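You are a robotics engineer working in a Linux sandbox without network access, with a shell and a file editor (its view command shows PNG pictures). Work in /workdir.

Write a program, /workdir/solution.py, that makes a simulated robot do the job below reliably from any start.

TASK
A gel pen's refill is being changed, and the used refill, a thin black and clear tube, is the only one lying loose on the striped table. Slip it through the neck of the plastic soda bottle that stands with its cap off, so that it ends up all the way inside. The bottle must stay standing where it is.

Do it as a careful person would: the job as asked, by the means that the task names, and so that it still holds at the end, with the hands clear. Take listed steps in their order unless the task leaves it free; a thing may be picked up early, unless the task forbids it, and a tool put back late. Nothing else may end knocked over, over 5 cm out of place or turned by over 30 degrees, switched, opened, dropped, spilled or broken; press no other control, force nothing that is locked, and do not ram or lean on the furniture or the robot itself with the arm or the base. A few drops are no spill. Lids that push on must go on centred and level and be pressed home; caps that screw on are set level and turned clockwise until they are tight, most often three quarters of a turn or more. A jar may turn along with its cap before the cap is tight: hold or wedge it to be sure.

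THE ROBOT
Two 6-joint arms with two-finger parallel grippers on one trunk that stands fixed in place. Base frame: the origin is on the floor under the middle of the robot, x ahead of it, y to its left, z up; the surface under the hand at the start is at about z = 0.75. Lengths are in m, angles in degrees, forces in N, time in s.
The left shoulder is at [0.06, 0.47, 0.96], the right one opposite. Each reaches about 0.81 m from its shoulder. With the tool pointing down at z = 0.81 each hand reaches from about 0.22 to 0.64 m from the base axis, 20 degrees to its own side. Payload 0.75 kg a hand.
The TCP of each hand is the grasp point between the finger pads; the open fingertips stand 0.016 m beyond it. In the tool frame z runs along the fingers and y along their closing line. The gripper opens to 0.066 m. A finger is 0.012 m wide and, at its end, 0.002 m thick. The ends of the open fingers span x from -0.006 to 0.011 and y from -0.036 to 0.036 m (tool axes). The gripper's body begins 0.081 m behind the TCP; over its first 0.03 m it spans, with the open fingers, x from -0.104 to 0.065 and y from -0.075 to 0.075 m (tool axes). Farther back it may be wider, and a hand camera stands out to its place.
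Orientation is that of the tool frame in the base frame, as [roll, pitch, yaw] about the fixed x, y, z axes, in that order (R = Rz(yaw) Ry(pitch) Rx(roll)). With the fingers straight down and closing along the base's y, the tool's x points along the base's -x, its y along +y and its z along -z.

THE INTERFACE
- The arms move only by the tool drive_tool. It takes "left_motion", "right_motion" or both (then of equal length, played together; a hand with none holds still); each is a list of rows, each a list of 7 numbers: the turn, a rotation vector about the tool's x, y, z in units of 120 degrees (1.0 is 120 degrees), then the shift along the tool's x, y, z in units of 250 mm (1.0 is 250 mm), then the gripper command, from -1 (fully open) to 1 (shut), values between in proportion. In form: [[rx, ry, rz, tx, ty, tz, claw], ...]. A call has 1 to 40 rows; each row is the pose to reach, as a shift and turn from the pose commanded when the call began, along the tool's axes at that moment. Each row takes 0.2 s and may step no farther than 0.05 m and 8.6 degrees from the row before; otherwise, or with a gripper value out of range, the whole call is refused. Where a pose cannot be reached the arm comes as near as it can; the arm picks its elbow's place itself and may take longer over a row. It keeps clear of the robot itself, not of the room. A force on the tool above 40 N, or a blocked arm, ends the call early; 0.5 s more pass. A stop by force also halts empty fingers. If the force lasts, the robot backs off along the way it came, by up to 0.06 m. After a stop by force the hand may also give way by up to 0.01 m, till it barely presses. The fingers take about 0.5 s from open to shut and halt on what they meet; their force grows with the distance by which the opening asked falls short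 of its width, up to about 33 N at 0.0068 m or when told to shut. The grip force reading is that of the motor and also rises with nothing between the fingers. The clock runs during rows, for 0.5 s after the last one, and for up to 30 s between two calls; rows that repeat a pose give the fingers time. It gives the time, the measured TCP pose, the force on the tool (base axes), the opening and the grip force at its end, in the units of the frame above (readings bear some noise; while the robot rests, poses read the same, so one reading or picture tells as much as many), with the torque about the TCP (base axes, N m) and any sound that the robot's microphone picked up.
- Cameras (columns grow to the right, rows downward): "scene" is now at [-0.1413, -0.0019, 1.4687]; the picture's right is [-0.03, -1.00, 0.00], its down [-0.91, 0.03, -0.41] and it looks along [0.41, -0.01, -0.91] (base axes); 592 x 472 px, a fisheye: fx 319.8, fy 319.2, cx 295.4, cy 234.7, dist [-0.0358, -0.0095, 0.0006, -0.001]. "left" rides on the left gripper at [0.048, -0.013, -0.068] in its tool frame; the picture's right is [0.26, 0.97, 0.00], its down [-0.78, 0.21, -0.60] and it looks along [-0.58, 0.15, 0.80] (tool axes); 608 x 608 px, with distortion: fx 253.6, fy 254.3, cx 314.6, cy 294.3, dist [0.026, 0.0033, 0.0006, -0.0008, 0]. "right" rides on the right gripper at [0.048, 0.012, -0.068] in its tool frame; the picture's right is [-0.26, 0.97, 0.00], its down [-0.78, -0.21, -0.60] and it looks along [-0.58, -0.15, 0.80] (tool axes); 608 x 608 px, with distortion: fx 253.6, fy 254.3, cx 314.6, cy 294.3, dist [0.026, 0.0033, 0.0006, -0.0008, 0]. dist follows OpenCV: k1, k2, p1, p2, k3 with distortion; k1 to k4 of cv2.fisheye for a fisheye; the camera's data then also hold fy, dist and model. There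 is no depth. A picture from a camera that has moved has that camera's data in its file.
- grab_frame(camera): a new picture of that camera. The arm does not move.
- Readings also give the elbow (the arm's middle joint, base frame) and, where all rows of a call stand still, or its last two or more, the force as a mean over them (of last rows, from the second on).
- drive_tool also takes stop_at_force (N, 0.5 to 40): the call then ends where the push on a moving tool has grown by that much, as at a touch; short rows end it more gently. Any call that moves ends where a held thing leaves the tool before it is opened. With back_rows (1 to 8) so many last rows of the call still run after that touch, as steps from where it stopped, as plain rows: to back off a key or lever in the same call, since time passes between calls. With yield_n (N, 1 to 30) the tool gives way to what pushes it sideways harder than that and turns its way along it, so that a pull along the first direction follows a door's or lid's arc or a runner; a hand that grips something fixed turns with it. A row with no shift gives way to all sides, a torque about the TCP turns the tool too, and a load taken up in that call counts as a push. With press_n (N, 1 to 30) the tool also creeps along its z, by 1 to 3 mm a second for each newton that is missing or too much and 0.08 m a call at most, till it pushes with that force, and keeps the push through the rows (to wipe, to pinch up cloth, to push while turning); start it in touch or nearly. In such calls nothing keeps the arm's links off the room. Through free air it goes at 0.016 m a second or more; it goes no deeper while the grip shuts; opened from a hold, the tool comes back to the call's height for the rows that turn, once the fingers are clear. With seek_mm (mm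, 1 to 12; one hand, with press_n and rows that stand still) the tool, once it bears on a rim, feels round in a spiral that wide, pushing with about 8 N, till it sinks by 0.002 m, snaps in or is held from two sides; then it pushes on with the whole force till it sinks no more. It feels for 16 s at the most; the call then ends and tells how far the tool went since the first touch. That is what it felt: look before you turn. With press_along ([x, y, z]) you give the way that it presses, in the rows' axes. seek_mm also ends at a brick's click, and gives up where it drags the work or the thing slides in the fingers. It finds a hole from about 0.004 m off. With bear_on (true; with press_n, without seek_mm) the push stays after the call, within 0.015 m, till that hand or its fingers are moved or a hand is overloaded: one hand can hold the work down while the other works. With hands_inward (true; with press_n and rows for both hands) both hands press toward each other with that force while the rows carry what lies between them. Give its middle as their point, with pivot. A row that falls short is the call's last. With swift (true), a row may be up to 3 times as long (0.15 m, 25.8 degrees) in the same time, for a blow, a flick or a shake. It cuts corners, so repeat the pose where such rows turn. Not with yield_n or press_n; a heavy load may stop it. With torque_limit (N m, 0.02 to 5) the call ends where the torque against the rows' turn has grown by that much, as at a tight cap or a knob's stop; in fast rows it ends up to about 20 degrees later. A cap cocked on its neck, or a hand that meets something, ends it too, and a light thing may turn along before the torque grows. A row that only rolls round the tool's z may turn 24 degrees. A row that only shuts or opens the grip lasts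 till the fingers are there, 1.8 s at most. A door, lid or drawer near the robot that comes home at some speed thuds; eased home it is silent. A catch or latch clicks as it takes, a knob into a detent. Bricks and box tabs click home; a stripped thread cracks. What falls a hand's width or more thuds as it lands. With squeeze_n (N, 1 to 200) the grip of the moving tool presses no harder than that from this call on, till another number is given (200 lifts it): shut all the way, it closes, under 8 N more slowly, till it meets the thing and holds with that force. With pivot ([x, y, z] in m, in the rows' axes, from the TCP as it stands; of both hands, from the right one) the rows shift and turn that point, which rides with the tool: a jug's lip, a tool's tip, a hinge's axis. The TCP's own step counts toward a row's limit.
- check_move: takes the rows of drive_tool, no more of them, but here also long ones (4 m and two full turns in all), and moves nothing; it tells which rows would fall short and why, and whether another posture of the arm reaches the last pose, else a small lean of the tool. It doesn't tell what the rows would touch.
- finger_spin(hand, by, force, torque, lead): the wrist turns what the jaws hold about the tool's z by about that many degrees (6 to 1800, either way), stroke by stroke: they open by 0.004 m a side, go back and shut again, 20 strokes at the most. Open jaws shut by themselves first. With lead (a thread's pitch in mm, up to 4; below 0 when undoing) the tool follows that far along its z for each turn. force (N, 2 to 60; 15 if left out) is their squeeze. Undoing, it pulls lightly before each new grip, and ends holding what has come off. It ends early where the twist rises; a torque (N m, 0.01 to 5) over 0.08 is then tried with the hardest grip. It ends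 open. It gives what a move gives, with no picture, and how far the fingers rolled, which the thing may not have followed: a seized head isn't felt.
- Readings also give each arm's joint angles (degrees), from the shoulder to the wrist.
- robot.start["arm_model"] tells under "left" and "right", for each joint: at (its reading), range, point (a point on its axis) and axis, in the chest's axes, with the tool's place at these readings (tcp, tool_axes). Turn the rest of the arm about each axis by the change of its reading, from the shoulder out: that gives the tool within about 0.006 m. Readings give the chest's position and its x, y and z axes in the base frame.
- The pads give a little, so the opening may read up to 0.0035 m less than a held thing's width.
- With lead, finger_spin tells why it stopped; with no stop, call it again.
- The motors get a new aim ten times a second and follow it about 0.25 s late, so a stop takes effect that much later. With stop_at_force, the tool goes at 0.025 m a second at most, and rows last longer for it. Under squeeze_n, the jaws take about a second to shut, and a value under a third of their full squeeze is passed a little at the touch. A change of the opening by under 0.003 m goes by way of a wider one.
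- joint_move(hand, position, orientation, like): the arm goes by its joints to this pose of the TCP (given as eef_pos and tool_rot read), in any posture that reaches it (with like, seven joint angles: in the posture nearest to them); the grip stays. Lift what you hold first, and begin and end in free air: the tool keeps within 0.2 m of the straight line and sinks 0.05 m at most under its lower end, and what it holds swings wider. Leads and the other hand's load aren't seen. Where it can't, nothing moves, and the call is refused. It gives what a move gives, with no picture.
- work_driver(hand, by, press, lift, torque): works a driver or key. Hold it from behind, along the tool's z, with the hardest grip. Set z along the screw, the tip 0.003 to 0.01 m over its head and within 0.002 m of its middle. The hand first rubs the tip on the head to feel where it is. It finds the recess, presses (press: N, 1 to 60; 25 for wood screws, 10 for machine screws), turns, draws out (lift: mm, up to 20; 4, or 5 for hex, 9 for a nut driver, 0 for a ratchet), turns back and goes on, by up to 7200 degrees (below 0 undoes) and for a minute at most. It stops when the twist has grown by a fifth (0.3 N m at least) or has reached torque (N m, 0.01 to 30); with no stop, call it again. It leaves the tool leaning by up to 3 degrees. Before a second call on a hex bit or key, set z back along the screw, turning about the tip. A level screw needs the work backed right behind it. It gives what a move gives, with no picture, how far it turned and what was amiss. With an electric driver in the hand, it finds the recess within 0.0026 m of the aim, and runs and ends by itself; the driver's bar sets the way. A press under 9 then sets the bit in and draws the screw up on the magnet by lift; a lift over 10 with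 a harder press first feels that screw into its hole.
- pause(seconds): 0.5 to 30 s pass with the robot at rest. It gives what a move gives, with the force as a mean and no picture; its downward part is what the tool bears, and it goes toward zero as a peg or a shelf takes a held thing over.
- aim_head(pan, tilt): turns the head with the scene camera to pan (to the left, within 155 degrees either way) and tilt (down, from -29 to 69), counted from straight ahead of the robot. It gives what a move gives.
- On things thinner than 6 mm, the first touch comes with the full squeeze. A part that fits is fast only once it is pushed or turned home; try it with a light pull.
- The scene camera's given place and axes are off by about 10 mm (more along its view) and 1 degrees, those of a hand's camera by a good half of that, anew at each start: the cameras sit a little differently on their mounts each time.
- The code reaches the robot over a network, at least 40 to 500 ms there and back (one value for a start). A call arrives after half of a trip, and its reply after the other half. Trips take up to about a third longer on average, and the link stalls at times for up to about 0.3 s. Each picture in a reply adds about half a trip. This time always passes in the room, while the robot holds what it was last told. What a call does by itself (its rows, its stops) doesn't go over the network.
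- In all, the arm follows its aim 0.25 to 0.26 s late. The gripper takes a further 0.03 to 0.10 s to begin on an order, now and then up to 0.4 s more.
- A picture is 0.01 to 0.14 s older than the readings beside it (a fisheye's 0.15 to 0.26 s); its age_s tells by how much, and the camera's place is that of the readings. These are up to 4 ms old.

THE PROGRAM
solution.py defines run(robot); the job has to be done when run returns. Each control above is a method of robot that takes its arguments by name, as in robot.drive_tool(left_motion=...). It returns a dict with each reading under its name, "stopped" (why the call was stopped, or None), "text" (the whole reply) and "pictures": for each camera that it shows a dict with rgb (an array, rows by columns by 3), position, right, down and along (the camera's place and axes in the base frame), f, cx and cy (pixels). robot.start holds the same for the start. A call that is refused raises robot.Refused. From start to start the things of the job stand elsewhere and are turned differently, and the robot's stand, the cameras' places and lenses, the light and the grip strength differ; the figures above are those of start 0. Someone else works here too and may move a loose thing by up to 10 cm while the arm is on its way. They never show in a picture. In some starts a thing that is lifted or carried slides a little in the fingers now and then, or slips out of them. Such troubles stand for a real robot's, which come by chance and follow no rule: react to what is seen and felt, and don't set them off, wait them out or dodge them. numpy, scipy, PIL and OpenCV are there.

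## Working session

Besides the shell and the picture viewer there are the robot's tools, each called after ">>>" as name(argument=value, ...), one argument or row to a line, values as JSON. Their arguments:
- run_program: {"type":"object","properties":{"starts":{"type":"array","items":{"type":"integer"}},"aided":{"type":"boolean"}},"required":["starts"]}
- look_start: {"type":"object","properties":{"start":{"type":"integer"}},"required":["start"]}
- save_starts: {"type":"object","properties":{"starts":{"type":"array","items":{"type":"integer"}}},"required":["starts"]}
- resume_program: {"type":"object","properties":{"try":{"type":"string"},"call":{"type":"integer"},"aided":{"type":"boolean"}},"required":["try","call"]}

Start 0 reads:
t: 0.0
left_eef_pos: [0.3004, 0.47, 1.1638]
left_tool_rot: [179.9, -0.3, -179.9]
left_force: [-0.9, 1.1, -1.6]
left_moment: [-0.01, 0.01, 0.0]
left_finger_gap: 0.0662
left_gripper_force: 0.0
left_joint angles: [0.1, -19.0, 0.0, 89.4, -0.1, 109.9, 0.1]
left_elbow: [0.0188, 0.4692, 1.2616]
right_eef_pos: [0.2577, -0.1342, 1.1668]
right_tool_rot: [-179.4, -0.3, 180.0]
right_force: [-0.7, -0.3, -0.2]
right_moment: [0.04, 0.02, 0.05]
right_finger_gap: 0.0658
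right_gripper_force: 0.2
right_joint angles: [59.6, 11.7, 0.0, 53.7, 0.0, 115.3, 59.5]
right_elbow: [0.1203, -0.3644, 1.2433]
chest position: [0.0, -0.0001, 0.96]
chest axes: [[1.0, -0.0002, 0.0], [0.0002, 1.0, 0.0], [0.0, 0.0, 1.0]]
head pan, tilt: [-1.7, 66.0]
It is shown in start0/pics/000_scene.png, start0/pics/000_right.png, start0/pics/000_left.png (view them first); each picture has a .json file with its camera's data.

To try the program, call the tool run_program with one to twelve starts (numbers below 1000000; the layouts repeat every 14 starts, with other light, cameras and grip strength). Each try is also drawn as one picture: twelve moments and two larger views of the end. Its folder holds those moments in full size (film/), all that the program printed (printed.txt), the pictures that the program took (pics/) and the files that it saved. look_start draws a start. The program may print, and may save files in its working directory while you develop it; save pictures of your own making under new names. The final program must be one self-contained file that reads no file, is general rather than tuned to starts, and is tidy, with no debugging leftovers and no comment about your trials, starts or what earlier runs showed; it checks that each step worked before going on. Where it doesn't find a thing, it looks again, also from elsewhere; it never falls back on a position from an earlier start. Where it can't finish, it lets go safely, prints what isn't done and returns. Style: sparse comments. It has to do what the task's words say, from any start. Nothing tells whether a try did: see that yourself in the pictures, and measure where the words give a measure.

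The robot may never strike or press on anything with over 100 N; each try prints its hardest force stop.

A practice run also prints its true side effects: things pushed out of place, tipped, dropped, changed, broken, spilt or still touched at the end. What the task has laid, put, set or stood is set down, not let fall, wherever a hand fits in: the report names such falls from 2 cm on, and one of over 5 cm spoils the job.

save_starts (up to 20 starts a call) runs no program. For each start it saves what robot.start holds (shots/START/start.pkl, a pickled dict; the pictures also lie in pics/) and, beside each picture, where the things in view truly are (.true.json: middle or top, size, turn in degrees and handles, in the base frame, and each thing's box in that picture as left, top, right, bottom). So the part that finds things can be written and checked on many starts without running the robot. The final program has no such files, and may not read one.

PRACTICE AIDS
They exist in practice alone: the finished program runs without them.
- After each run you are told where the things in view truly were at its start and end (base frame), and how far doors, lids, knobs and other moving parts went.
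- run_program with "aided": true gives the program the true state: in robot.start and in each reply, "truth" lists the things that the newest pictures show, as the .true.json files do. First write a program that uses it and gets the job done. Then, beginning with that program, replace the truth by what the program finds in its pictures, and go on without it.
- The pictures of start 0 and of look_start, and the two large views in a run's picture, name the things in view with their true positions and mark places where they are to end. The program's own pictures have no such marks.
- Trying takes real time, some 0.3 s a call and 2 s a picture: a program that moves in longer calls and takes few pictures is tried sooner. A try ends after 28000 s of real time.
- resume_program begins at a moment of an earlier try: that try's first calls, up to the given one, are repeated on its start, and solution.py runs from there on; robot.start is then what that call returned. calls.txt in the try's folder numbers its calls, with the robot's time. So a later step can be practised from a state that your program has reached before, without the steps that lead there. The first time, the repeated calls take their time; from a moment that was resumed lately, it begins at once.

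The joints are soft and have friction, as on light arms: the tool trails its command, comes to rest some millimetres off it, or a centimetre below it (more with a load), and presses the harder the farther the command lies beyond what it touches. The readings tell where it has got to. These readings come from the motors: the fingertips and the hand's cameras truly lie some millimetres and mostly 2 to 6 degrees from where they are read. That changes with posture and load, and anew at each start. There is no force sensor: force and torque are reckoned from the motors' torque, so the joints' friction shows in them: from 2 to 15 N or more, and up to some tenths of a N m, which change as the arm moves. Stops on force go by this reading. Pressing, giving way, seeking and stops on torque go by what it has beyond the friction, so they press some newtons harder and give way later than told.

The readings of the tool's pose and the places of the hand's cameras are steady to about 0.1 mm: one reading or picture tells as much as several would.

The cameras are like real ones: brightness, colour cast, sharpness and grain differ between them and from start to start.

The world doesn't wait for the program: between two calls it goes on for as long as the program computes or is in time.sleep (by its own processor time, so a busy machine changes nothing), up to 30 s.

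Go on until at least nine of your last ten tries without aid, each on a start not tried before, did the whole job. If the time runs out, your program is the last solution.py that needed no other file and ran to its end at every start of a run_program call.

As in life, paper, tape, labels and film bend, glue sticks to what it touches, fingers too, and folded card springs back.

```bash
cd /workdir; ls -laR . | head -50; cat start0/pics/*.json; nproc; free -g; python3 -c "import cv2, numpy, scipy; print(cv2.__version__, numpy.__version__, scipy.__version__)"; pip list 2>/dev/null
```

```text
.:
total 16
drwxr-xr-x  4 agent agent 4096 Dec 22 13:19 .
drwxr-xr-x 22 root  root  4096 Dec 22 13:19 ..
drwxr-xr-x  2 agent agent 4096 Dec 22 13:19 pics
drwxr-xr-x  3 agent agent 4096 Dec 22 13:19 start0

./pics:
total 8
drwxr-xr-x 2 agent agent 4096 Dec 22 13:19 .
drwxr-xr-x 4 agent agent 4096 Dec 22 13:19 ..

./start0:
total 12
drwxr-xr-x 3 agent agent 4096 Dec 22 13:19 .
drwxr-xr-x 4 agent agent 4096 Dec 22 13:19 ..
drwxr-xr-x 2 agent agent 4096 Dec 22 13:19 pics

./start0/pics:
total 1188
drwxr-xr-x 2 agent agent   4096 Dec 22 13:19 .
drwxr-xr-x 3 agent agent   4096 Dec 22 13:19 ..
-rw-r--r-- 1 agent agent    274 Jan  1  1970 000_left.json
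-rw-r--r-- 1 agent agent 447908 Jan  1  1970 000_left.png
-rw-r--r-- 1 agent agent    276 Jan  1  1970 000_right.json
-rw-r--r-- 1 agent agent 414361 Jan  1  1970 000_right.png
-rw-r--r-- 1 agent agent    277 Jan  1  1970 000_scene.json
-rw-r--r-- 1 agent agent 325969 Jan  1  1970 000_scene.png
{"position": [0.2536, 0.4575, 1.2329], "right": [-0.2589, 0.966, 0.0027], "down": [0.7778, 0.2067, 0.5936], "along": [0.5727, 0.1558, -0.8047], "f": 253.6, "cx": 314.6, "cy": 294.3, "fy": 254.3, "dist": [0.026, 0.0033, 0.0006, -0.0008, 0], "model": "radial", "age_s": 0.101}{"position": [0.2095, -0.1207, 1.2349], "right": [0.2555, 0.9668, -0.0101], "down": [0.7786, -0.1995, 0.5951], "along": [0.5733, -0.1599, -0.8036], "f": 253.6, "cx": 314.6, "cy": 294.3, "fy": 254.3, "dist": [0.026, 0.0033, 0.0006, -0.0008, 0], "model": "radial", "age_s": 0.1}{"position": [-0.1413, -0.0019, 1.4687], "right": [-0.0291, -0.9996, 0.0], "down": [-0.9134, 0.0266, -0.4061], "along": [0.406, -0.0118, -0.9138], "f": 319.8, "cx": 295.4, "cy": 234.7, "fy": 319.2, "dist": [-0.0358, -0.0095, 0.0006, -0.001], "model": "fisheye", "age_s": 0.208}2
               total        used        free      shared  buff/cache   available
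Mem:               3           0           3           0           0           3
Swap:              0           0           0
4.12.0 2.3.5 1.16.1
```

View /workdir/start0/pics/000_scene.png

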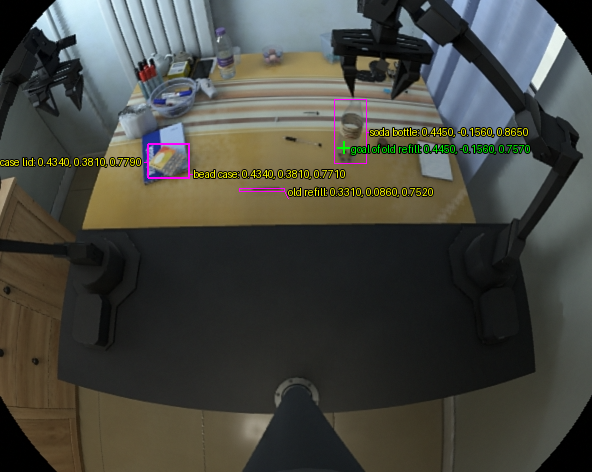

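View /workdir/start0/pics/000_right.png

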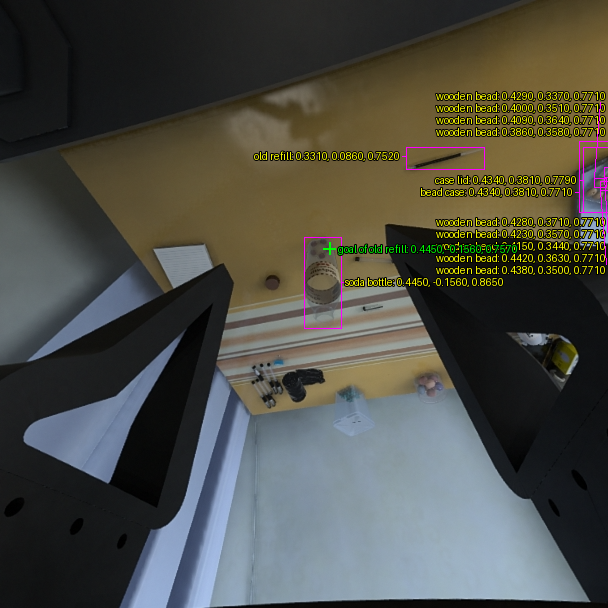

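View /workdir/start0/pics/000_left.png

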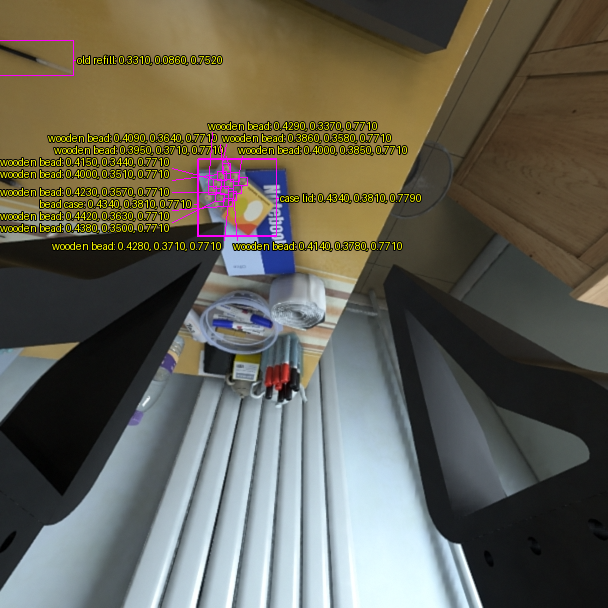

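>>> save_starts(
  starts=[0,1,2,3,4,5,6,7,8,9,10,11,12,13,14,15,16,17,18,19],
)

```text
shots/0: start.pkl, pics/000_scene.true.json, pics/000_right.true.json, pics/000_left.true.json
shots/1: start.pkl, pics/000_scene.true.json, pics/000_right.true.json, pics/000_left.true.json
shots/2: start.pkl, pics/000_scene.true.json, pics/000_right.true.json, pics/000_left.true.json
shots/3: start.pkl, pics/000_scene.true.json, pics/000_right.true.json, pics/000_left.true.json
shots/4: start.pkl, pics/000_scene.true.json, pics/000_right.true.json, pics/000_left.true.json
shots/5: start.pkl, pics/000_scene.true.json, pics/000_right.true.json, pics/000_left.true.json
shots/6: start.pkl, pics/000_scene.true.json, pics/000_right.true.json, pics/000_left.true.json
shots/7: start.pkl, pics/000_scene.true.json, pics/000_right.true.json, pics/000_left.true.json
shots/8: start.pkl, pics/000_scene.true.json, pics/000_right.true.json, pics/000_left.true.json
shots/9: start.pkl, pics/000_scene.true.json, pics/000_right.true.json, pics/000_left.true.json
shots/10: start.pkl, pics/000_scene.true.json, pics/000_right.true.json, pics/000_left.true.json
shots/11: start.pkl, pics/000_scene.true.json, pics/000_right.true.json, pics/000_left.true.json
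shots/12: start.pkl, pics/000_scene.true.json, pics/000_right.true.json, pics/000_left.true.json
shots/13: start.pkl, pics/000_scene.true.json, pics/000_right.true.json, pics/000_left.true.json
shots/14: start.pkl, pics/000_scene.true.json, pics/000_right.true.json, pics/000_left.true.json
shots/15: start.pkl, pics/000_scene.true.json, pics/000_right.true.json, pics/000_left.true.json
shots/16: start.pkl, pics/000_scene.true.json, pics/000_right.true.json, pics/000_left.true.json
shots/17: start.pkl, pics/000_scene.true.json, pics/000_right.true.json, pics/000_left.true.json
shots/18: start.pkl, pics/000_scene.true.json, pics/000_right.true.json, pics/000_left.true.json
shots/19: start.pkl, pics/000_scene.true.json, pics/000_right.true.json, pics/000_left.true.json
```

```bash
cd /workdir; ls shots/0/pics; cat shots/0/pics/000_scene.true.json; echo; python3 -c "
import pickle
d=pickle.load(open('shots/0/start.pkl','rb'))
for k,v in d.items():
    if k=='pictures':
        for c,p in v.items():
            print(c,{a:(b if a!='rgb' else b.shape) for a,b in p.items()})
    else: print(k,':',v)
"
```

```text
000_left.json
000_left.png
000_left.true.json
000_right.json
000_right.png
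000_right.true.json
000_scene.json
000_scene.png
000_scene.true.json
{"time_s": 0.0, "things": [{"name": "old refill", "centre": [0.331, 0.086, 0.752], "size": [0.005, 0.005, 0.128], "yaw": 0.0, "tilt": 90, "foot_top_z": [0.749, 0.756], "box": [239, 188, 284, 191]}, {"name": "soda bottle", "centre": [0.445, -0.156, 0.865], "size": [0.06, 0.06, 0.23], "yaw": 18.0, "tilt": 0, "foot_top_z": [0.75, 0.98], "box": [334, 99, 366, 163]}, {"name": "wooden bead", "centre": [0.4, 0.385, 0.771], "size": [0.014, 0.014, 0.01], "yaw": 160.0, "tilt": 0, "foot_top_z": [0.766, 0.776]}, {"name": "wooden bead", "centre": [0.395, 0.371, 0.771], "size": [0.014, 0.014, 0.01], "yaw": 35.0, "tilt": 0, "foot_top_z": [0.766, 0.776]}, {"name": "case lid", "centre": [0.434, 0.381, 0.779], "handles": [[0.397, 0.4, 0.779]], "moves": "turns", "axis": [-0.89, 0.45, 0.0], "pivot": [0.459, 0.429, 0.779], "now": -0.0, "shut_open": [0.0, 170.0], "box": [147, 144, 188, 177]}, {"name": "wooden bead", "centre": [0.386, 0.358, 0.771], "size": [0.014, 0.014, 0.01], "yaw": -90.0, "tilt": 0, "foot_top_z": [0.766, 0.776]}, {"name": "wooden bead", "centre": [0.414, 0.378, 0.771], "size": [0.014, 0.014, 0.01], "yaw": -175.0, "tilt": 0, "foot_top_z": [0.766, 0.776]}, {"name": "wooden bead", "centre": [0.409, 0.364, 0.771], "size": [0.014, 0.014, 0.01], "yaw": 60.0, "tilt": 0, "foot_top_z": [0.766, 0.776]}, {"name": "wooden bead", "centre": [0.4, 0.351, 0.771], "size": [0.014, 0.014, 0.01], "yaw": -65.0, "tilt": 0, "foot_top_z": [0.766, 0.776]}, {"name": "wooden bead", "centre": [0.428, 0.371, 0.771], "size": [0.014, 0.014, 0.01], "yaw": -150.0, "tilt": 0, "foot_top_z": [0.766, 0.776]}, {"name": "wooden bead", "centre": [0.423, 0.357, 0.771], "size": [0.014, 0.014, 0.01], "yaw": 85.0, "tilt": 0, "foot_top_z": [0.766, 0.776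]}, {"name": "bead case", "centre": [0.434, 0.381, 0.771], "size": [0.107, 0.086, 0.014], "yaw": -117.0, "tilt": 0, "foot_top_z": [0.764, 0.778], "box": [148, 143, 189, 178]}, {"name": "wooden bead", "centre": [0.415, 0.344, 0.771], "size": [0.014, 0.014, 0.01], "yaw": -40.0, "tilt": 0, "foot_top_z": [0.766, 0.776]}, {"name": "wooden bead", "centre": [0.442, 0.363, 0.771], "size": [0.014, 0.014, 0.01], "yaw": -125.0, "tilt": 0, "foot_top_z": [0.766, 0.776]}, {"name": "wooden bead", "centre": [0.438, 0.35, 0.771], "size": [0.014, 0.014, 0.01], "yaw": 109.0, "tilt": 0, "foot_top_z": [0.766, 0.776]}, {"name": "wooden bead", "centre": [0.429, 0.337, 0.771], "size": [0.014, 0.014, 0.01], "yaw": -14.0, "tilt": 0, "foot_top_z": [0.766, 0.776]}]}
stopped : None
text : t: 0.0
left_eef_pos: [0.3004, 0.47, 1.1638]
left_tool_rot: [179.9, -0.3, -179.9]
left_force: [-0.9, 1.1, -1.6]
left_moment: [-0.01, 0.01, 0.0]
left_finger_gap: 0.0662
left_gripper_force: 0.0
left_joint angles: [0.1, -19.0, 0.0, 89.4, -0.1, 109.9, 0.1]
left_elbow: [0.0188, 0.4692, 1.2616]
right_eef_pos: [0.2577, -0.1342, 1.1668]
right_tool_rot: [-179.4, -0.3, 180.0]
right_force: [-0.7, -0.3, -0.2]
right_moment: [0.04, 0.02, 0.05]
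right_finger_gap: 0.0658
right_gripper_force: 0.2
right_joint angles: [59.6, 11.7, 0.0, 53.7, 0.0, 115.3, 59.5]
right_elbow: [0.1203, -0.3644, 1.2433]
chest position: [0.0, -0.0001, 0.96]
chest axes: [[1.0, -0.0002, 0.0], [0.0002, 1.0, 0.0], [0.0, 0.0, 1.0]]
head pan, tilt: [-1.7, 66.0]
t : 0.0
left_eef_pos : [0.3004, 0.47, 1.1638]
left_tool_rot : [179.9, -0.3, -179.9]
left_force : [-0.9, 1.1, -1.6]
left_moment : [-0.01, 0.01, 0.0]
left_finger_gap : 0.0662
left_gripper_force : 0.0
left_joint angles : [0.1, -19.0, 0.0, 89.4, -0.1, 109.9, 0.1]
left_elbow : [0.0188, 0.4692, 1.2616]
right_eef_pos : [0.2577, -0.1342, 1.1668]
right_tool_rot : [-179.4, -0.3, 180.0]
right_force : [-0.7, -0.3, -0.2]
right_moment : [0.04, 0.02, 0.05]
right_finger_gap : 0.0658
right_gripper_force : 0.2
right_joint angles : [59.6, 11.7, 0.0, 53.7, 0.0, 115.3, 59.5]
right_elbow : [0.1203, -0.3644, 1.2433]
chest position : [0.0, -0.0001, 0.96]
chest axes : [[1.0, -0.0002, 0.0], [0.0002, 1.0, 0.0], [0.0, 0.0, 1.0]]
head pan, tilt : [-1.7, 66.0]
scene {'position': array([-0.1413, -0.0019,  1.4687]), 'right': array([-0.0291, -0.9996,  0.    ]), 'down': array([-0.9134,  0.0266, -0.4061]), 'along': array([ 0.406 , -0.0118, -0.9138]), 'f': 319.8, 'cx': 295.4, 'cy': 234.7, 'fy': 319.2, 'dist': array([-0.0358, -0.0095,  0.0006, -0.001 ]), 'model': 'fisheye', 'age_s': 0.208, 'rgb': (472, 592, 3)}
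right {'position': array([ 0.2095, -0.1207,  1.2349]), 'right': array([ 0.2555,  0.9668, -0.0101]), 'down': array([ 0.7786, -0.1995,  0.5951]), 'along': array([ 0.5733, -0.1599, -0.8036]), 'f': 253.6, 'cx': 314.6, 'cy': 294.3, 'fy': 254.3, 'dist': array([ 0.026 ,  0.0033,  0.0006, -0.0008,  0.    ]), 'model': 'radial', 'age_s': 0.1, 'rgb': (608, 608, 3)}
left {'position': array([0.2536, 0.4575, 1.2329]), 'right': array([-0.2589,  0.966 ,  0.0027]), 'down': array([0.7778, 0.2067, 0.5936]), 'along': array([ 0.5727,  0.1558, -0.8047]), 'f': 253.6, 'cx': 314.6, 'cy': 294.3, 'fy': 254.3, 'dist': array([ 0.026 ,  0.0033,  0.0006, -0.0008,  0.    ]), 'model': 'radial', 'age_s': 0.101, 'rgb': (608, 608, 3)}
arm_model : {'left': {'at': [0.07, -18.99, 0.0, 89.44, -0.07, 109.88, 0.13], 'range': [[-175.0, 175.0], [-104.0, 70.0], [0.0, 0.0], [2.0, 178.0], [-175.0, 175.0], [-105.0, 126.0], [-175.0, 175.0]], 'point': [[0.06, 0.47, -0.0481], [0.06, 0.47, 0.0], [0.06, 0.47, 0.0], [0.0187, 0.47, 0.303], [0.2071, 0.4698, 0.37], [0.3014, 0.4697, 0.4035], [0.3008, 0.4698, 0.2987]], 'axis': [[0.0, 0.0, -1.0], [0.0012, 1.0, 0.0], [0.0, 0.0, 0.0], [0.0012, 1.0, 0.0], [-0.9423, 0.0011, -0.3348], [0.0008, 1.0, 0.0012], [0.0056, -0.0012, 1.0]], 'slides': [False, False, False, False, False, False, False], 'tcp': [0.3003, 0.47, 0.2037], 'tool_axes': [[-1.0, -0.0023, 0.0048], [-0.0023, 1.0, 0.0012], [-0.0048, 0.0012, -1.0]]}, 'right': {'at': [59.56, 11.71, 0.0, 53.68, -0.03, 115.25, 59.5], 'range': [[-175.0, 175.0], [-104.0, 70.0], [0.0, 0.0], [2.0, 178.0], [-175.0, 175.0], [-105.0, 126.0], [-175.0, 175.0]], 'point': [[0.06, -0.47, -0.048], [0.06, -0.47, 0.0], [0.06, -0.47, 0.0], [0.1204, -0.3672, 0.2817], [0.2125, -0.2105, 0.365], [0.2586, -0.1321, 0.4066], [0.258, -0.1331, 0.3019]], 'axis': [[0.0,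 0.0, 1.0], [-0.8621, 0.5067, 0.0], [0.0, 0.0, 0.0], [-0.8621, 0.5067, 0.0], [0.4606, 0.7838, 0.4165], [-0.862, 0.5068, -0.0004], [-0.0053, -0.0098, -0.9999]], 'slides': [False, False, False, False, False, False, False], 'tcp': [0.2576, -0.1341, 0.2069], 'tool_axes': [[-1.0, 0.0, 0.0045], [0.0, 1.0, -0.0098], [-0.0045, -0.0098, -0.9999]]}}
```

```bash
cd /workdir; python3 -c "
import pickle,json
for s in range(20):
    d=pickle.load(open(f'shots/{s}/start.pkl','rb'))
    seen={}
    for c in ['scene','left','right']:
        t=json.load(open(f'shots/{s}/pics/000_{c}.true.json'))
        t=t if isinstance(t,list) else t.get('things',t)
        for o in t:
            seen[o['name']]=o
    print(s,d['left_eef_pos'],d['right_eef_pos'],d['pictures']['scene']['position'],d.get('head pan, tilt'))
    for n,o in seen.items():
        if 'bead' in n and 'wooden' in n: continue
        print('    ',{k:v for k,v in o.items() if k!='box'})
"
```

```text
0 [0.3004, 0.47, 1.1638] [0.2577, -0.1342, 1.1668] [-0.1413 -0.0019  1.4687] [-1.7, 66.0]
     {'name': 'old refill', 'centre': [0.331, 0.086, 0.752], 'size': [0.005, 0.005, 0.128], 'yaw': 0.0, 'tilt': 90, 'foot_top_z': [0.749, 0.756]}
     {'name': 'soda bottle', 'centre': [0.445, -0.156, 0.865], 'size': [0.06, 0.06, 0.23], 'yaw': 18.0, 'tilt': 0, 'foot_top_z': [0.75, 0.98]}
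     {'name': 'case lid', 'centre': [0.434, 0.381, 0.779], 'handles': [[0.397, 0.4, 0.779]], 'moves': 'turns', 'axis': [-0.89, 0.45, 0.0], 'pivot': [0.459, 0.429, 0.779], 'now': -0.0, 'shut_open': [0.0, 170.0]}
     {'name': 'bead case', 'centre': [0.434, 0.381, 0.771], 'size': [0.107, 0.086, 0.014], 'yaw': -117.0, 'tilt': 0, 'foot_top_z': [0.764, 0.778]}
1 [0.3, 0.4698, 1.1655] [0.2993, -0.19, 1.1672] [-0.1214  0.0345  1.4988] [22.0, 44.7]
     {'name': 'old refill', 'centre': [0.331, 0.086, 0.752], 'size': [0.005, 0.005, 0.128], 'yaw': 0.0, 'tilt': 90, 'foot_top_z': [0.749, 0.756]}
     {'name': 'soda bottle', 'centre': [0.364, -0.158, 0.865], 'size': [0.06, 0.06, 0.23], 'yaw': -85.0, 'tilt': 0, 'foot_top_z': [0.75, 0.98]}
     {'name': 'case lid', 'centre': [0.434, 0.381, 0.779], 'handles': [[0.397, 0.401, 0.779]], 'moves': 'turns', 'axis': [-0.89, 0.45, 0.0], 'pivot': [0.459, 0.429, 0.779], 'now': -0.0, 'shut_open': [0.0, 170.0]}
     {'name': 'bead case', 'centre': [0.434, 0.381, 0.771], 'size': [0.107, 0.086, 0.014], 'yaw': -117.0, 'tilt': 0, 'foot_top_z': [0.764, 0.778]}
2 [0.2695, 0.1083, 1.1668] [0.2635, -0.1214, 1.1666] [-0.1369  0.0146  1.4742] [11.8, 61.9]
     {'name': 'old refill', 'centre': [0.381, 0.136, 0.752], 'size': [0.005, 0.005, 0.128], 'yaw': 0.0, 'tilt': 90, 'foot_top_z': [0.749, 0.756]}
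     {'name': 'soda bottle', 'centre': [0.311, -0.163, 0.865], 'size': [0.06, 0.06, 0.23], 'yaw': 172.0, 'tilt': 0, 'foot_top_z': [0.75, 0.98]}
3 [0.2755, 0.0908, 1.1662] [0.2572, -0.1336, 1.1673] [-0.1198 -0.027   1.4974] [-17.2, 45.6]
     {'name': 'old refill', 'centre': [0.431, 0.086, 0.752], 'size': [0.005, 0.005, 0.128], 'yaw': 0.0, 'tilt': 90, 'foot_top_z': [0.749, 0.756]}
     {'name': 'soda bottle', 'centre': [0.461, -0.094, 0.865], 'size': [0.06, 0.06, 0.23], 'yaw': 118.0, 'tilt': 0, 'foot_top_z': [0.75, 0.98]}
4 [0.3084, 0.1755, 1.1668] [0.2746, -0.0939, 1.1664] [-0.1419  0.0289  1.4737] [23.9, 62.2]
     {'name': 'old refill', 'centre': [0.381, 0.186, 0.752], 'size': [0.005, 0.005, 0.128], 'yaw': 0.0, 'tilt': 90, 'foot_top_z': [0.749, 0.756]}
     {'name': 'soda bottle', 'centre': [0.506, -0.057, 0.865], 'size': [0.06, 0.06, 0.23], 'yaw': 102.0, 'tilt': 0, 'foot_top_z': [0.75, 0.98]}
5 [0.3004, 0.4695, 1.1645] [0.2878, -0.207, 1.1677] [-0.1324 -0.0416  1.4889] [-29.1, 51.1]
     {'name': 'old refill', 'centre': [0.431, 0.036, 0.752], 'size': [0.005, 0.005, 0.128], 'yaw': 0.0, 'tilt': 90, 'foot_top_z': [0.749, 0.756]}
     {'name': 'soda bottle', 'centre': [0.463, -0.203, 0.865], 'size': [0.06, 0.06, 0.23], 'yaw': 3.0, 'tilt': 0, 'foot_top_z': [0.75, 0.98]}
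6 [0.301, 0.4702, 1.1644] [0.2837, -0.2129, 1.1673] [-0.1463  0.0228  1.4685] [20.5, 66.5]
     {'name': 'old refill', 'centre': [0.381, 0.086, 0.752], 'size': [0.005, 0.005, 0.128], 'yaw': 0.0, 'tilt': 90, 'foot_top_z': [0.749, 0.756]}
     {'name': 'soda bottle', 'centre': [0.394, -0.22, 0.865], 'size': [0.06, 0.06, 0.23], 'yaw': -150.0, 'tilt': 0, 'foot_top_z': [0.75, 0.98]}
     {'name': 'case lid', 'centre': [0.484, 0.381, 0.779], 'handles': [[0.447, 0.401, 0.779]], 'moves': 'turns', 'axis': [-0.89, 0.45, 0.0], 'pivot': [0.509, 0.429, 0.779], 'now': -0.0, 'shut_open': [0.0, 170.0]}
     {'name': 'bead case', 'centre': [0.484, 0.381, 0.771], 'size': [0.107, 0.086, 0.014], 'yaw': -117.0, 'tilt': 0, 'foot_top_z': [0.764, 0.778]}
7 [0.3004, 0.4699, 1.1627] [0.2909, -0.2027, 1.1667] [-0.1404 -0.0482  1.4849] [-35.9, 53.8]
     {'name': 'old refill', 'centre': [0.381, 0.036, 0.752], 'size': [0.005, 0.005, 0.128], 'yaw': 0.0, 'tilt': 90, 'foot_top_z': [0.749, 0.756]}
     {'name': 'soda bottle', 'centre': [0.425, -0.136, 0.865], 'size': [0.06, 0.06, 0.23], 'yaw': 80.0, 'tilt': 0, 'foot_top_z': [0.75, 0.98]}
     {'name': 'case lid', 'centre': [0.484, 0.331, 0.779], 'handles': [[0.447, 0.351, 0.779]], 'moves': 'turns', 'axis': [-0.89, 0.45, 0.0], 'pivot': [0.509, 0.379, 0.779], 'now': -0.0, 'shut_open': [0.0, 170.0]}
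8 [0.2777, 0.0859, 1.1655] [0.2944, -0.1975, 1.1672] [-0.1241 -0.0505  1.5077] [-31.3, 39.4]
     {'name': 'old refill', 'centre': [0.381, 0.086, 0.752], 'size': [0.005, 0.005, 0.128], 'yaw': 0.0, 'tilt': 90, 'foot_top_z': [0.749, 0.756]}
     {'name': 'soda bottle', 'centre': [0.457, -0.179, 0.865], 'size': [0.06, 0.06, 0.23], 'yaw': 24.0, 'tilt': 0, 'foot_top_z': [0.75, 0.98]}
9 [0.2994, 0.1892, 1.1671] [0.3003, -0.4702, 1.1583] [-0.1267  0.0229  1.4865] [15.9, 52.8]
     {'name': 'old refill', 'centre': [0.431, 0.136, 0.752], 'size': [0.005, 0.005, 0.128], 'yaw': 0.0, 'tilt': 90, 'foot_top_z': [0.749, 0.756]}
     {'name': 'soda bottle', 'centre': [0.481, -0.024, 0.865], 'size': [0.06, 0.06, 0.23], 'yaw': 66.0, 'tilt': 0, 'foot_top_z': [0.75, 0.98]}
10 [0.2597, 0.1301, 1.167] [0.2748, -0.0939, 1.1658] [-0.1139 -0.0234  1.5054] [-14.1, 40.7]
     {'name': 'old refill', 'centre': [0.381, 0.186, 0.752], 'size': [0.005, 0.005, 0.128], 'yaw': 0.0, 'tilt': 90, 'foot_top_z': [0.749, 0.756]}
     {'name': 'soda bottle', 'centre': [0.456, -0.092, 0.865], 'size': [0.06, 0.06, 0.23], 'yaw': -56.0, 'tilt': 0, 'foot_top_z': [0.75, 0.98]}
11 [0.2609, 0.128, 1.1671] [0.274, -0.0965, 1.1661] [-0.1459 -0.0057  1.4661] [-5.3, 68.8]
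     {'name': 'old refill', 'centre': [0.431, 0.086, 0.752], 'size': [0.005, 0.005, 0.128], 'yaw': 0.0, 'tilt': 90, 'foot_top_z': [0.749, 0.756]}
     {'name': 'soda bottle', 'centre': [0.372, -0.074, 0.865], 'size': [0.06, 0.06, 0.23], 'yaw': -37.0, 'tilt': 0, 'foot_top_z': [0.75, 0.98]}
12 [0.2742, 0.0961, 1.1667] [0.2858, -0.2099, 1.1671] [-0.1364 -0.0176  1.4751] [-13.9, 61.1]
     {'name': 'old refill', 'centre': [0.381, 0.086, 0.752], 'size': [0.005, 0.005, 0.128], 'yaw': 0.0, 'tilt': 90, 'foot_top_z': [0.749, 0.756]}
     {'name': 'soda bottle', 'centre': [0.31, -0.195, 0.865], 'size': [0.06, 0.06, 0.23], 'yaw': -22.0, 'tilt': 0, 'foot_top_z': [0.75, 0.98]}
13 [0.3003, 0.4701, 1.1642] [0.3037, -0.1825, 1.1677] [-0.1163  0.0143  1.498 ] [9.0, 45.2]
     {'name': 'old refill', 'centre': [0.381, 0.036, 0.752], 'size': [0.005, 0.005, 0.128], 'yaw': 0.0, 'tilt': 90, 'foot_top_z': [0.749, 0.756]}
     {'name': 'soda bottle', 'centre': [0.328, -0.177, 0.865], 'size': [0.06, 0.06, 0.23], 'yaw': -16.0, 'tilt': 0, 'foot_top_z': [0.75, 0.98]}
     {'name': 'case lid', 'centre': [0.484, 0.331, 0.779], 'handles': [[0.447, 0.351, 0.779]], 'moves': 'turns', 'axis': [-0.89, 0.45, 0.0], 'pivot': [0.509, 0.379, 0.779], 'now': -0.0, 'shut_open': [0.0, 170.0]}
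14 [0.2712, 0.1035, 1.1666] [0.3026, -0.1853, 1.1672] [-0.1235 -0.0245  1.491 ] [-16.3, 49.7]
     {'name': 'old refill', 'centre': [0.331, 0.086, 0.752], 'size': [0.005, 0.005, 0.128], 'yaw': 0.0, 'tilt': 90, 'foot_top_z': [0.749, 0.756]}
     {'name': 'soda bottle', 'centre': [0.445, -0.156, 0.865], 'size': [0.06, 0.06, 0.23], 'yaw': 18.0, 'tilt': 0, 'foot_top_z': [0.75, 0.98]}
15 [0.3001, 0.4699, 1.1656] [0.2662, -0.1167, 1.1665] [-0.1364 -0.0158  1.4748] [-12.6, 61.3]
     {'name': 'old refill', 'centre': [0.331, 0.086, 0.752], 'size': [0.005, 0.005, 0.128], 'yaw': 0.0, 'tilt': 90, 'foot_top_z': [0.749, 0.756]}
     {'name': 'soda bottle', 'centre': [0.364, -0.158, 0.865], 'size': [0.06, 0.06, 0.23], 'yaw': -85.0, 'tilt': 0, 'foot_top_z': [0.75, 0.98]}
     {'name': 'case lid', 'centre': [0.434, 0.381, 0.779], 'handles': [[0.397, 0.4, 0.779]], 'moves': 'turns', 'axis': [-0.89, 0.45, 0.0], 'pivot': [0.459, 0.429, 0.779], 'now': -0.0, 'shut_open': [0.0, 170.0]}
     {'name': 'bead case', 'centre': [0.434, 0.381, 0.771], 'size': [0.107, 0.086, 0.014], 'yaw': -117.0, 'tilt': 0, 'foot_top_z': [0.764, 0.778]}
16 [0.2694, 0.1082, 1.1668] [0.2698, -0.1066, 1.1666] [-0.1097 -0.0314  1.52  ] [-17.9, 32.3]
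     {'name': 'old refill', 'centre': [0.381, 0.136, 0.752], 'size': [0.005, 0.005, 0.128], 'yaw': 0.0, 'tilt': 90, 'foot_top_z': [0.749, 0.756]}
     {'name': 'soda bottle', 'centre': [0.311, -0.163, 0.865], 'size': [0.06, 0.06, 0.23], 'yaw': 172.0, 'tilt': 0, 'foot_top_z': [0.75, 0.98]}
17 [0.2612, 0.1272, 1.1666] [0.2764, -0.0884, 1.1668] [-0.1148 -0.0381  1.5134] [-22.5, 36.0]
     {'name': 'old refill', 'centre': [0.431, 0.086, 0.752], 'size': [0.005, 0.005, 0.128], 'yaw': 0.0, 'tilt': 90, 'foot_top_z': [0.749, 0.756]}
     {'name': 'soda bottle', 'centre': [0.461, -0.094, 0.865], 'size': [0.06, 0.06, 0.23], 'yaw': 118.0, 'tilt': 0, 'foot_top_z': [0.75, 0.98]}
18 [0.2933, 0.1993, 1.1668] [0.3004, -0.4698, 1.1581] [-0.1053 -0.022   1.5259] [-12.2, 29.0]
     {'name': 'old refill', 'centre': [0.381, 0.186, 0.752], 'size': [0.005, 0.005, 0.128], 'yaw': 0.0, 'tilt': 90, 'foot_top_z': [0.749, 0.756]}
     {'name': 'soda bottle', 'centre': [0.506, -0.057, 0.865], 'size': [0.06, 0.06, 0.23], 'yaw': 102.0, 'tilt': 0, 'foot_top_z': [0.75, 0.98]}
19 [0.2777, 0.0853, 1.1659] [0.2779, -0.22, 1.1675] [-0.1277 -0.0182  1.4839] [-13.0, 54.5]
     {'name': 'old refill', 'centre': [0.431, 0.036, 0.752], 'size': [0.005, 0.005, 0.128], 'yaw': 0.0, 'tilt': 90, 'foot_top_z': [0.749, 0.756]}
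     {'name': 'soda bottle', 'centre': [0.463, -0.203, 0.865], 'size': [0.06, 0.06, 0.23], 'yaw': 3.0, 'tilt': 0, 'foot_top_z': [0.75, 0.98]}
```

```bash
cd /workdir; mkdir -p view; python3 -c "
import pickle,json,numpy as np,cv2
ims=[]
for s in range(12):
    d=pickle.load(open(f'shots/{s}/start.pkl','rb'))
    im=d['pictures']['scene']['rgb'][:,:,::-1].copy()
    cv2.putText(im,str(s),(10,30),0,1,(0,255,0),2)
    ims.append(im)
cv2.imwrite('view/scenes_a.png',np.vstack([np.hstack(ims[i*3:i*3+3]) for i in range(2)]))
cv2.imwrite('view/scenes_b.png',np.vstack([np.hstack(ims[i*3:i*3+3]) for i in range(2,4)]))
d=pickle.load(open(f'shots/0/start.pkl','rb'))
im=d['pictures']['scene']['rgb'][:,:,::-1]
cv2.imwrite('view/s0.png',cv2.resize(im[20:240,80:480],None,fx=4,fy=4,interpolation=cv2.INTER_CUBIC))
im=d['pictures']['right']['rgb'][:,:,::-1]
cv2.imwrite('view/r0.png',cv2.resize(im[100:440,200:560],None,fx=4,fy=4,interpolation=cv2.INTER_CUBIC))
"
```

```text
(no output)
```

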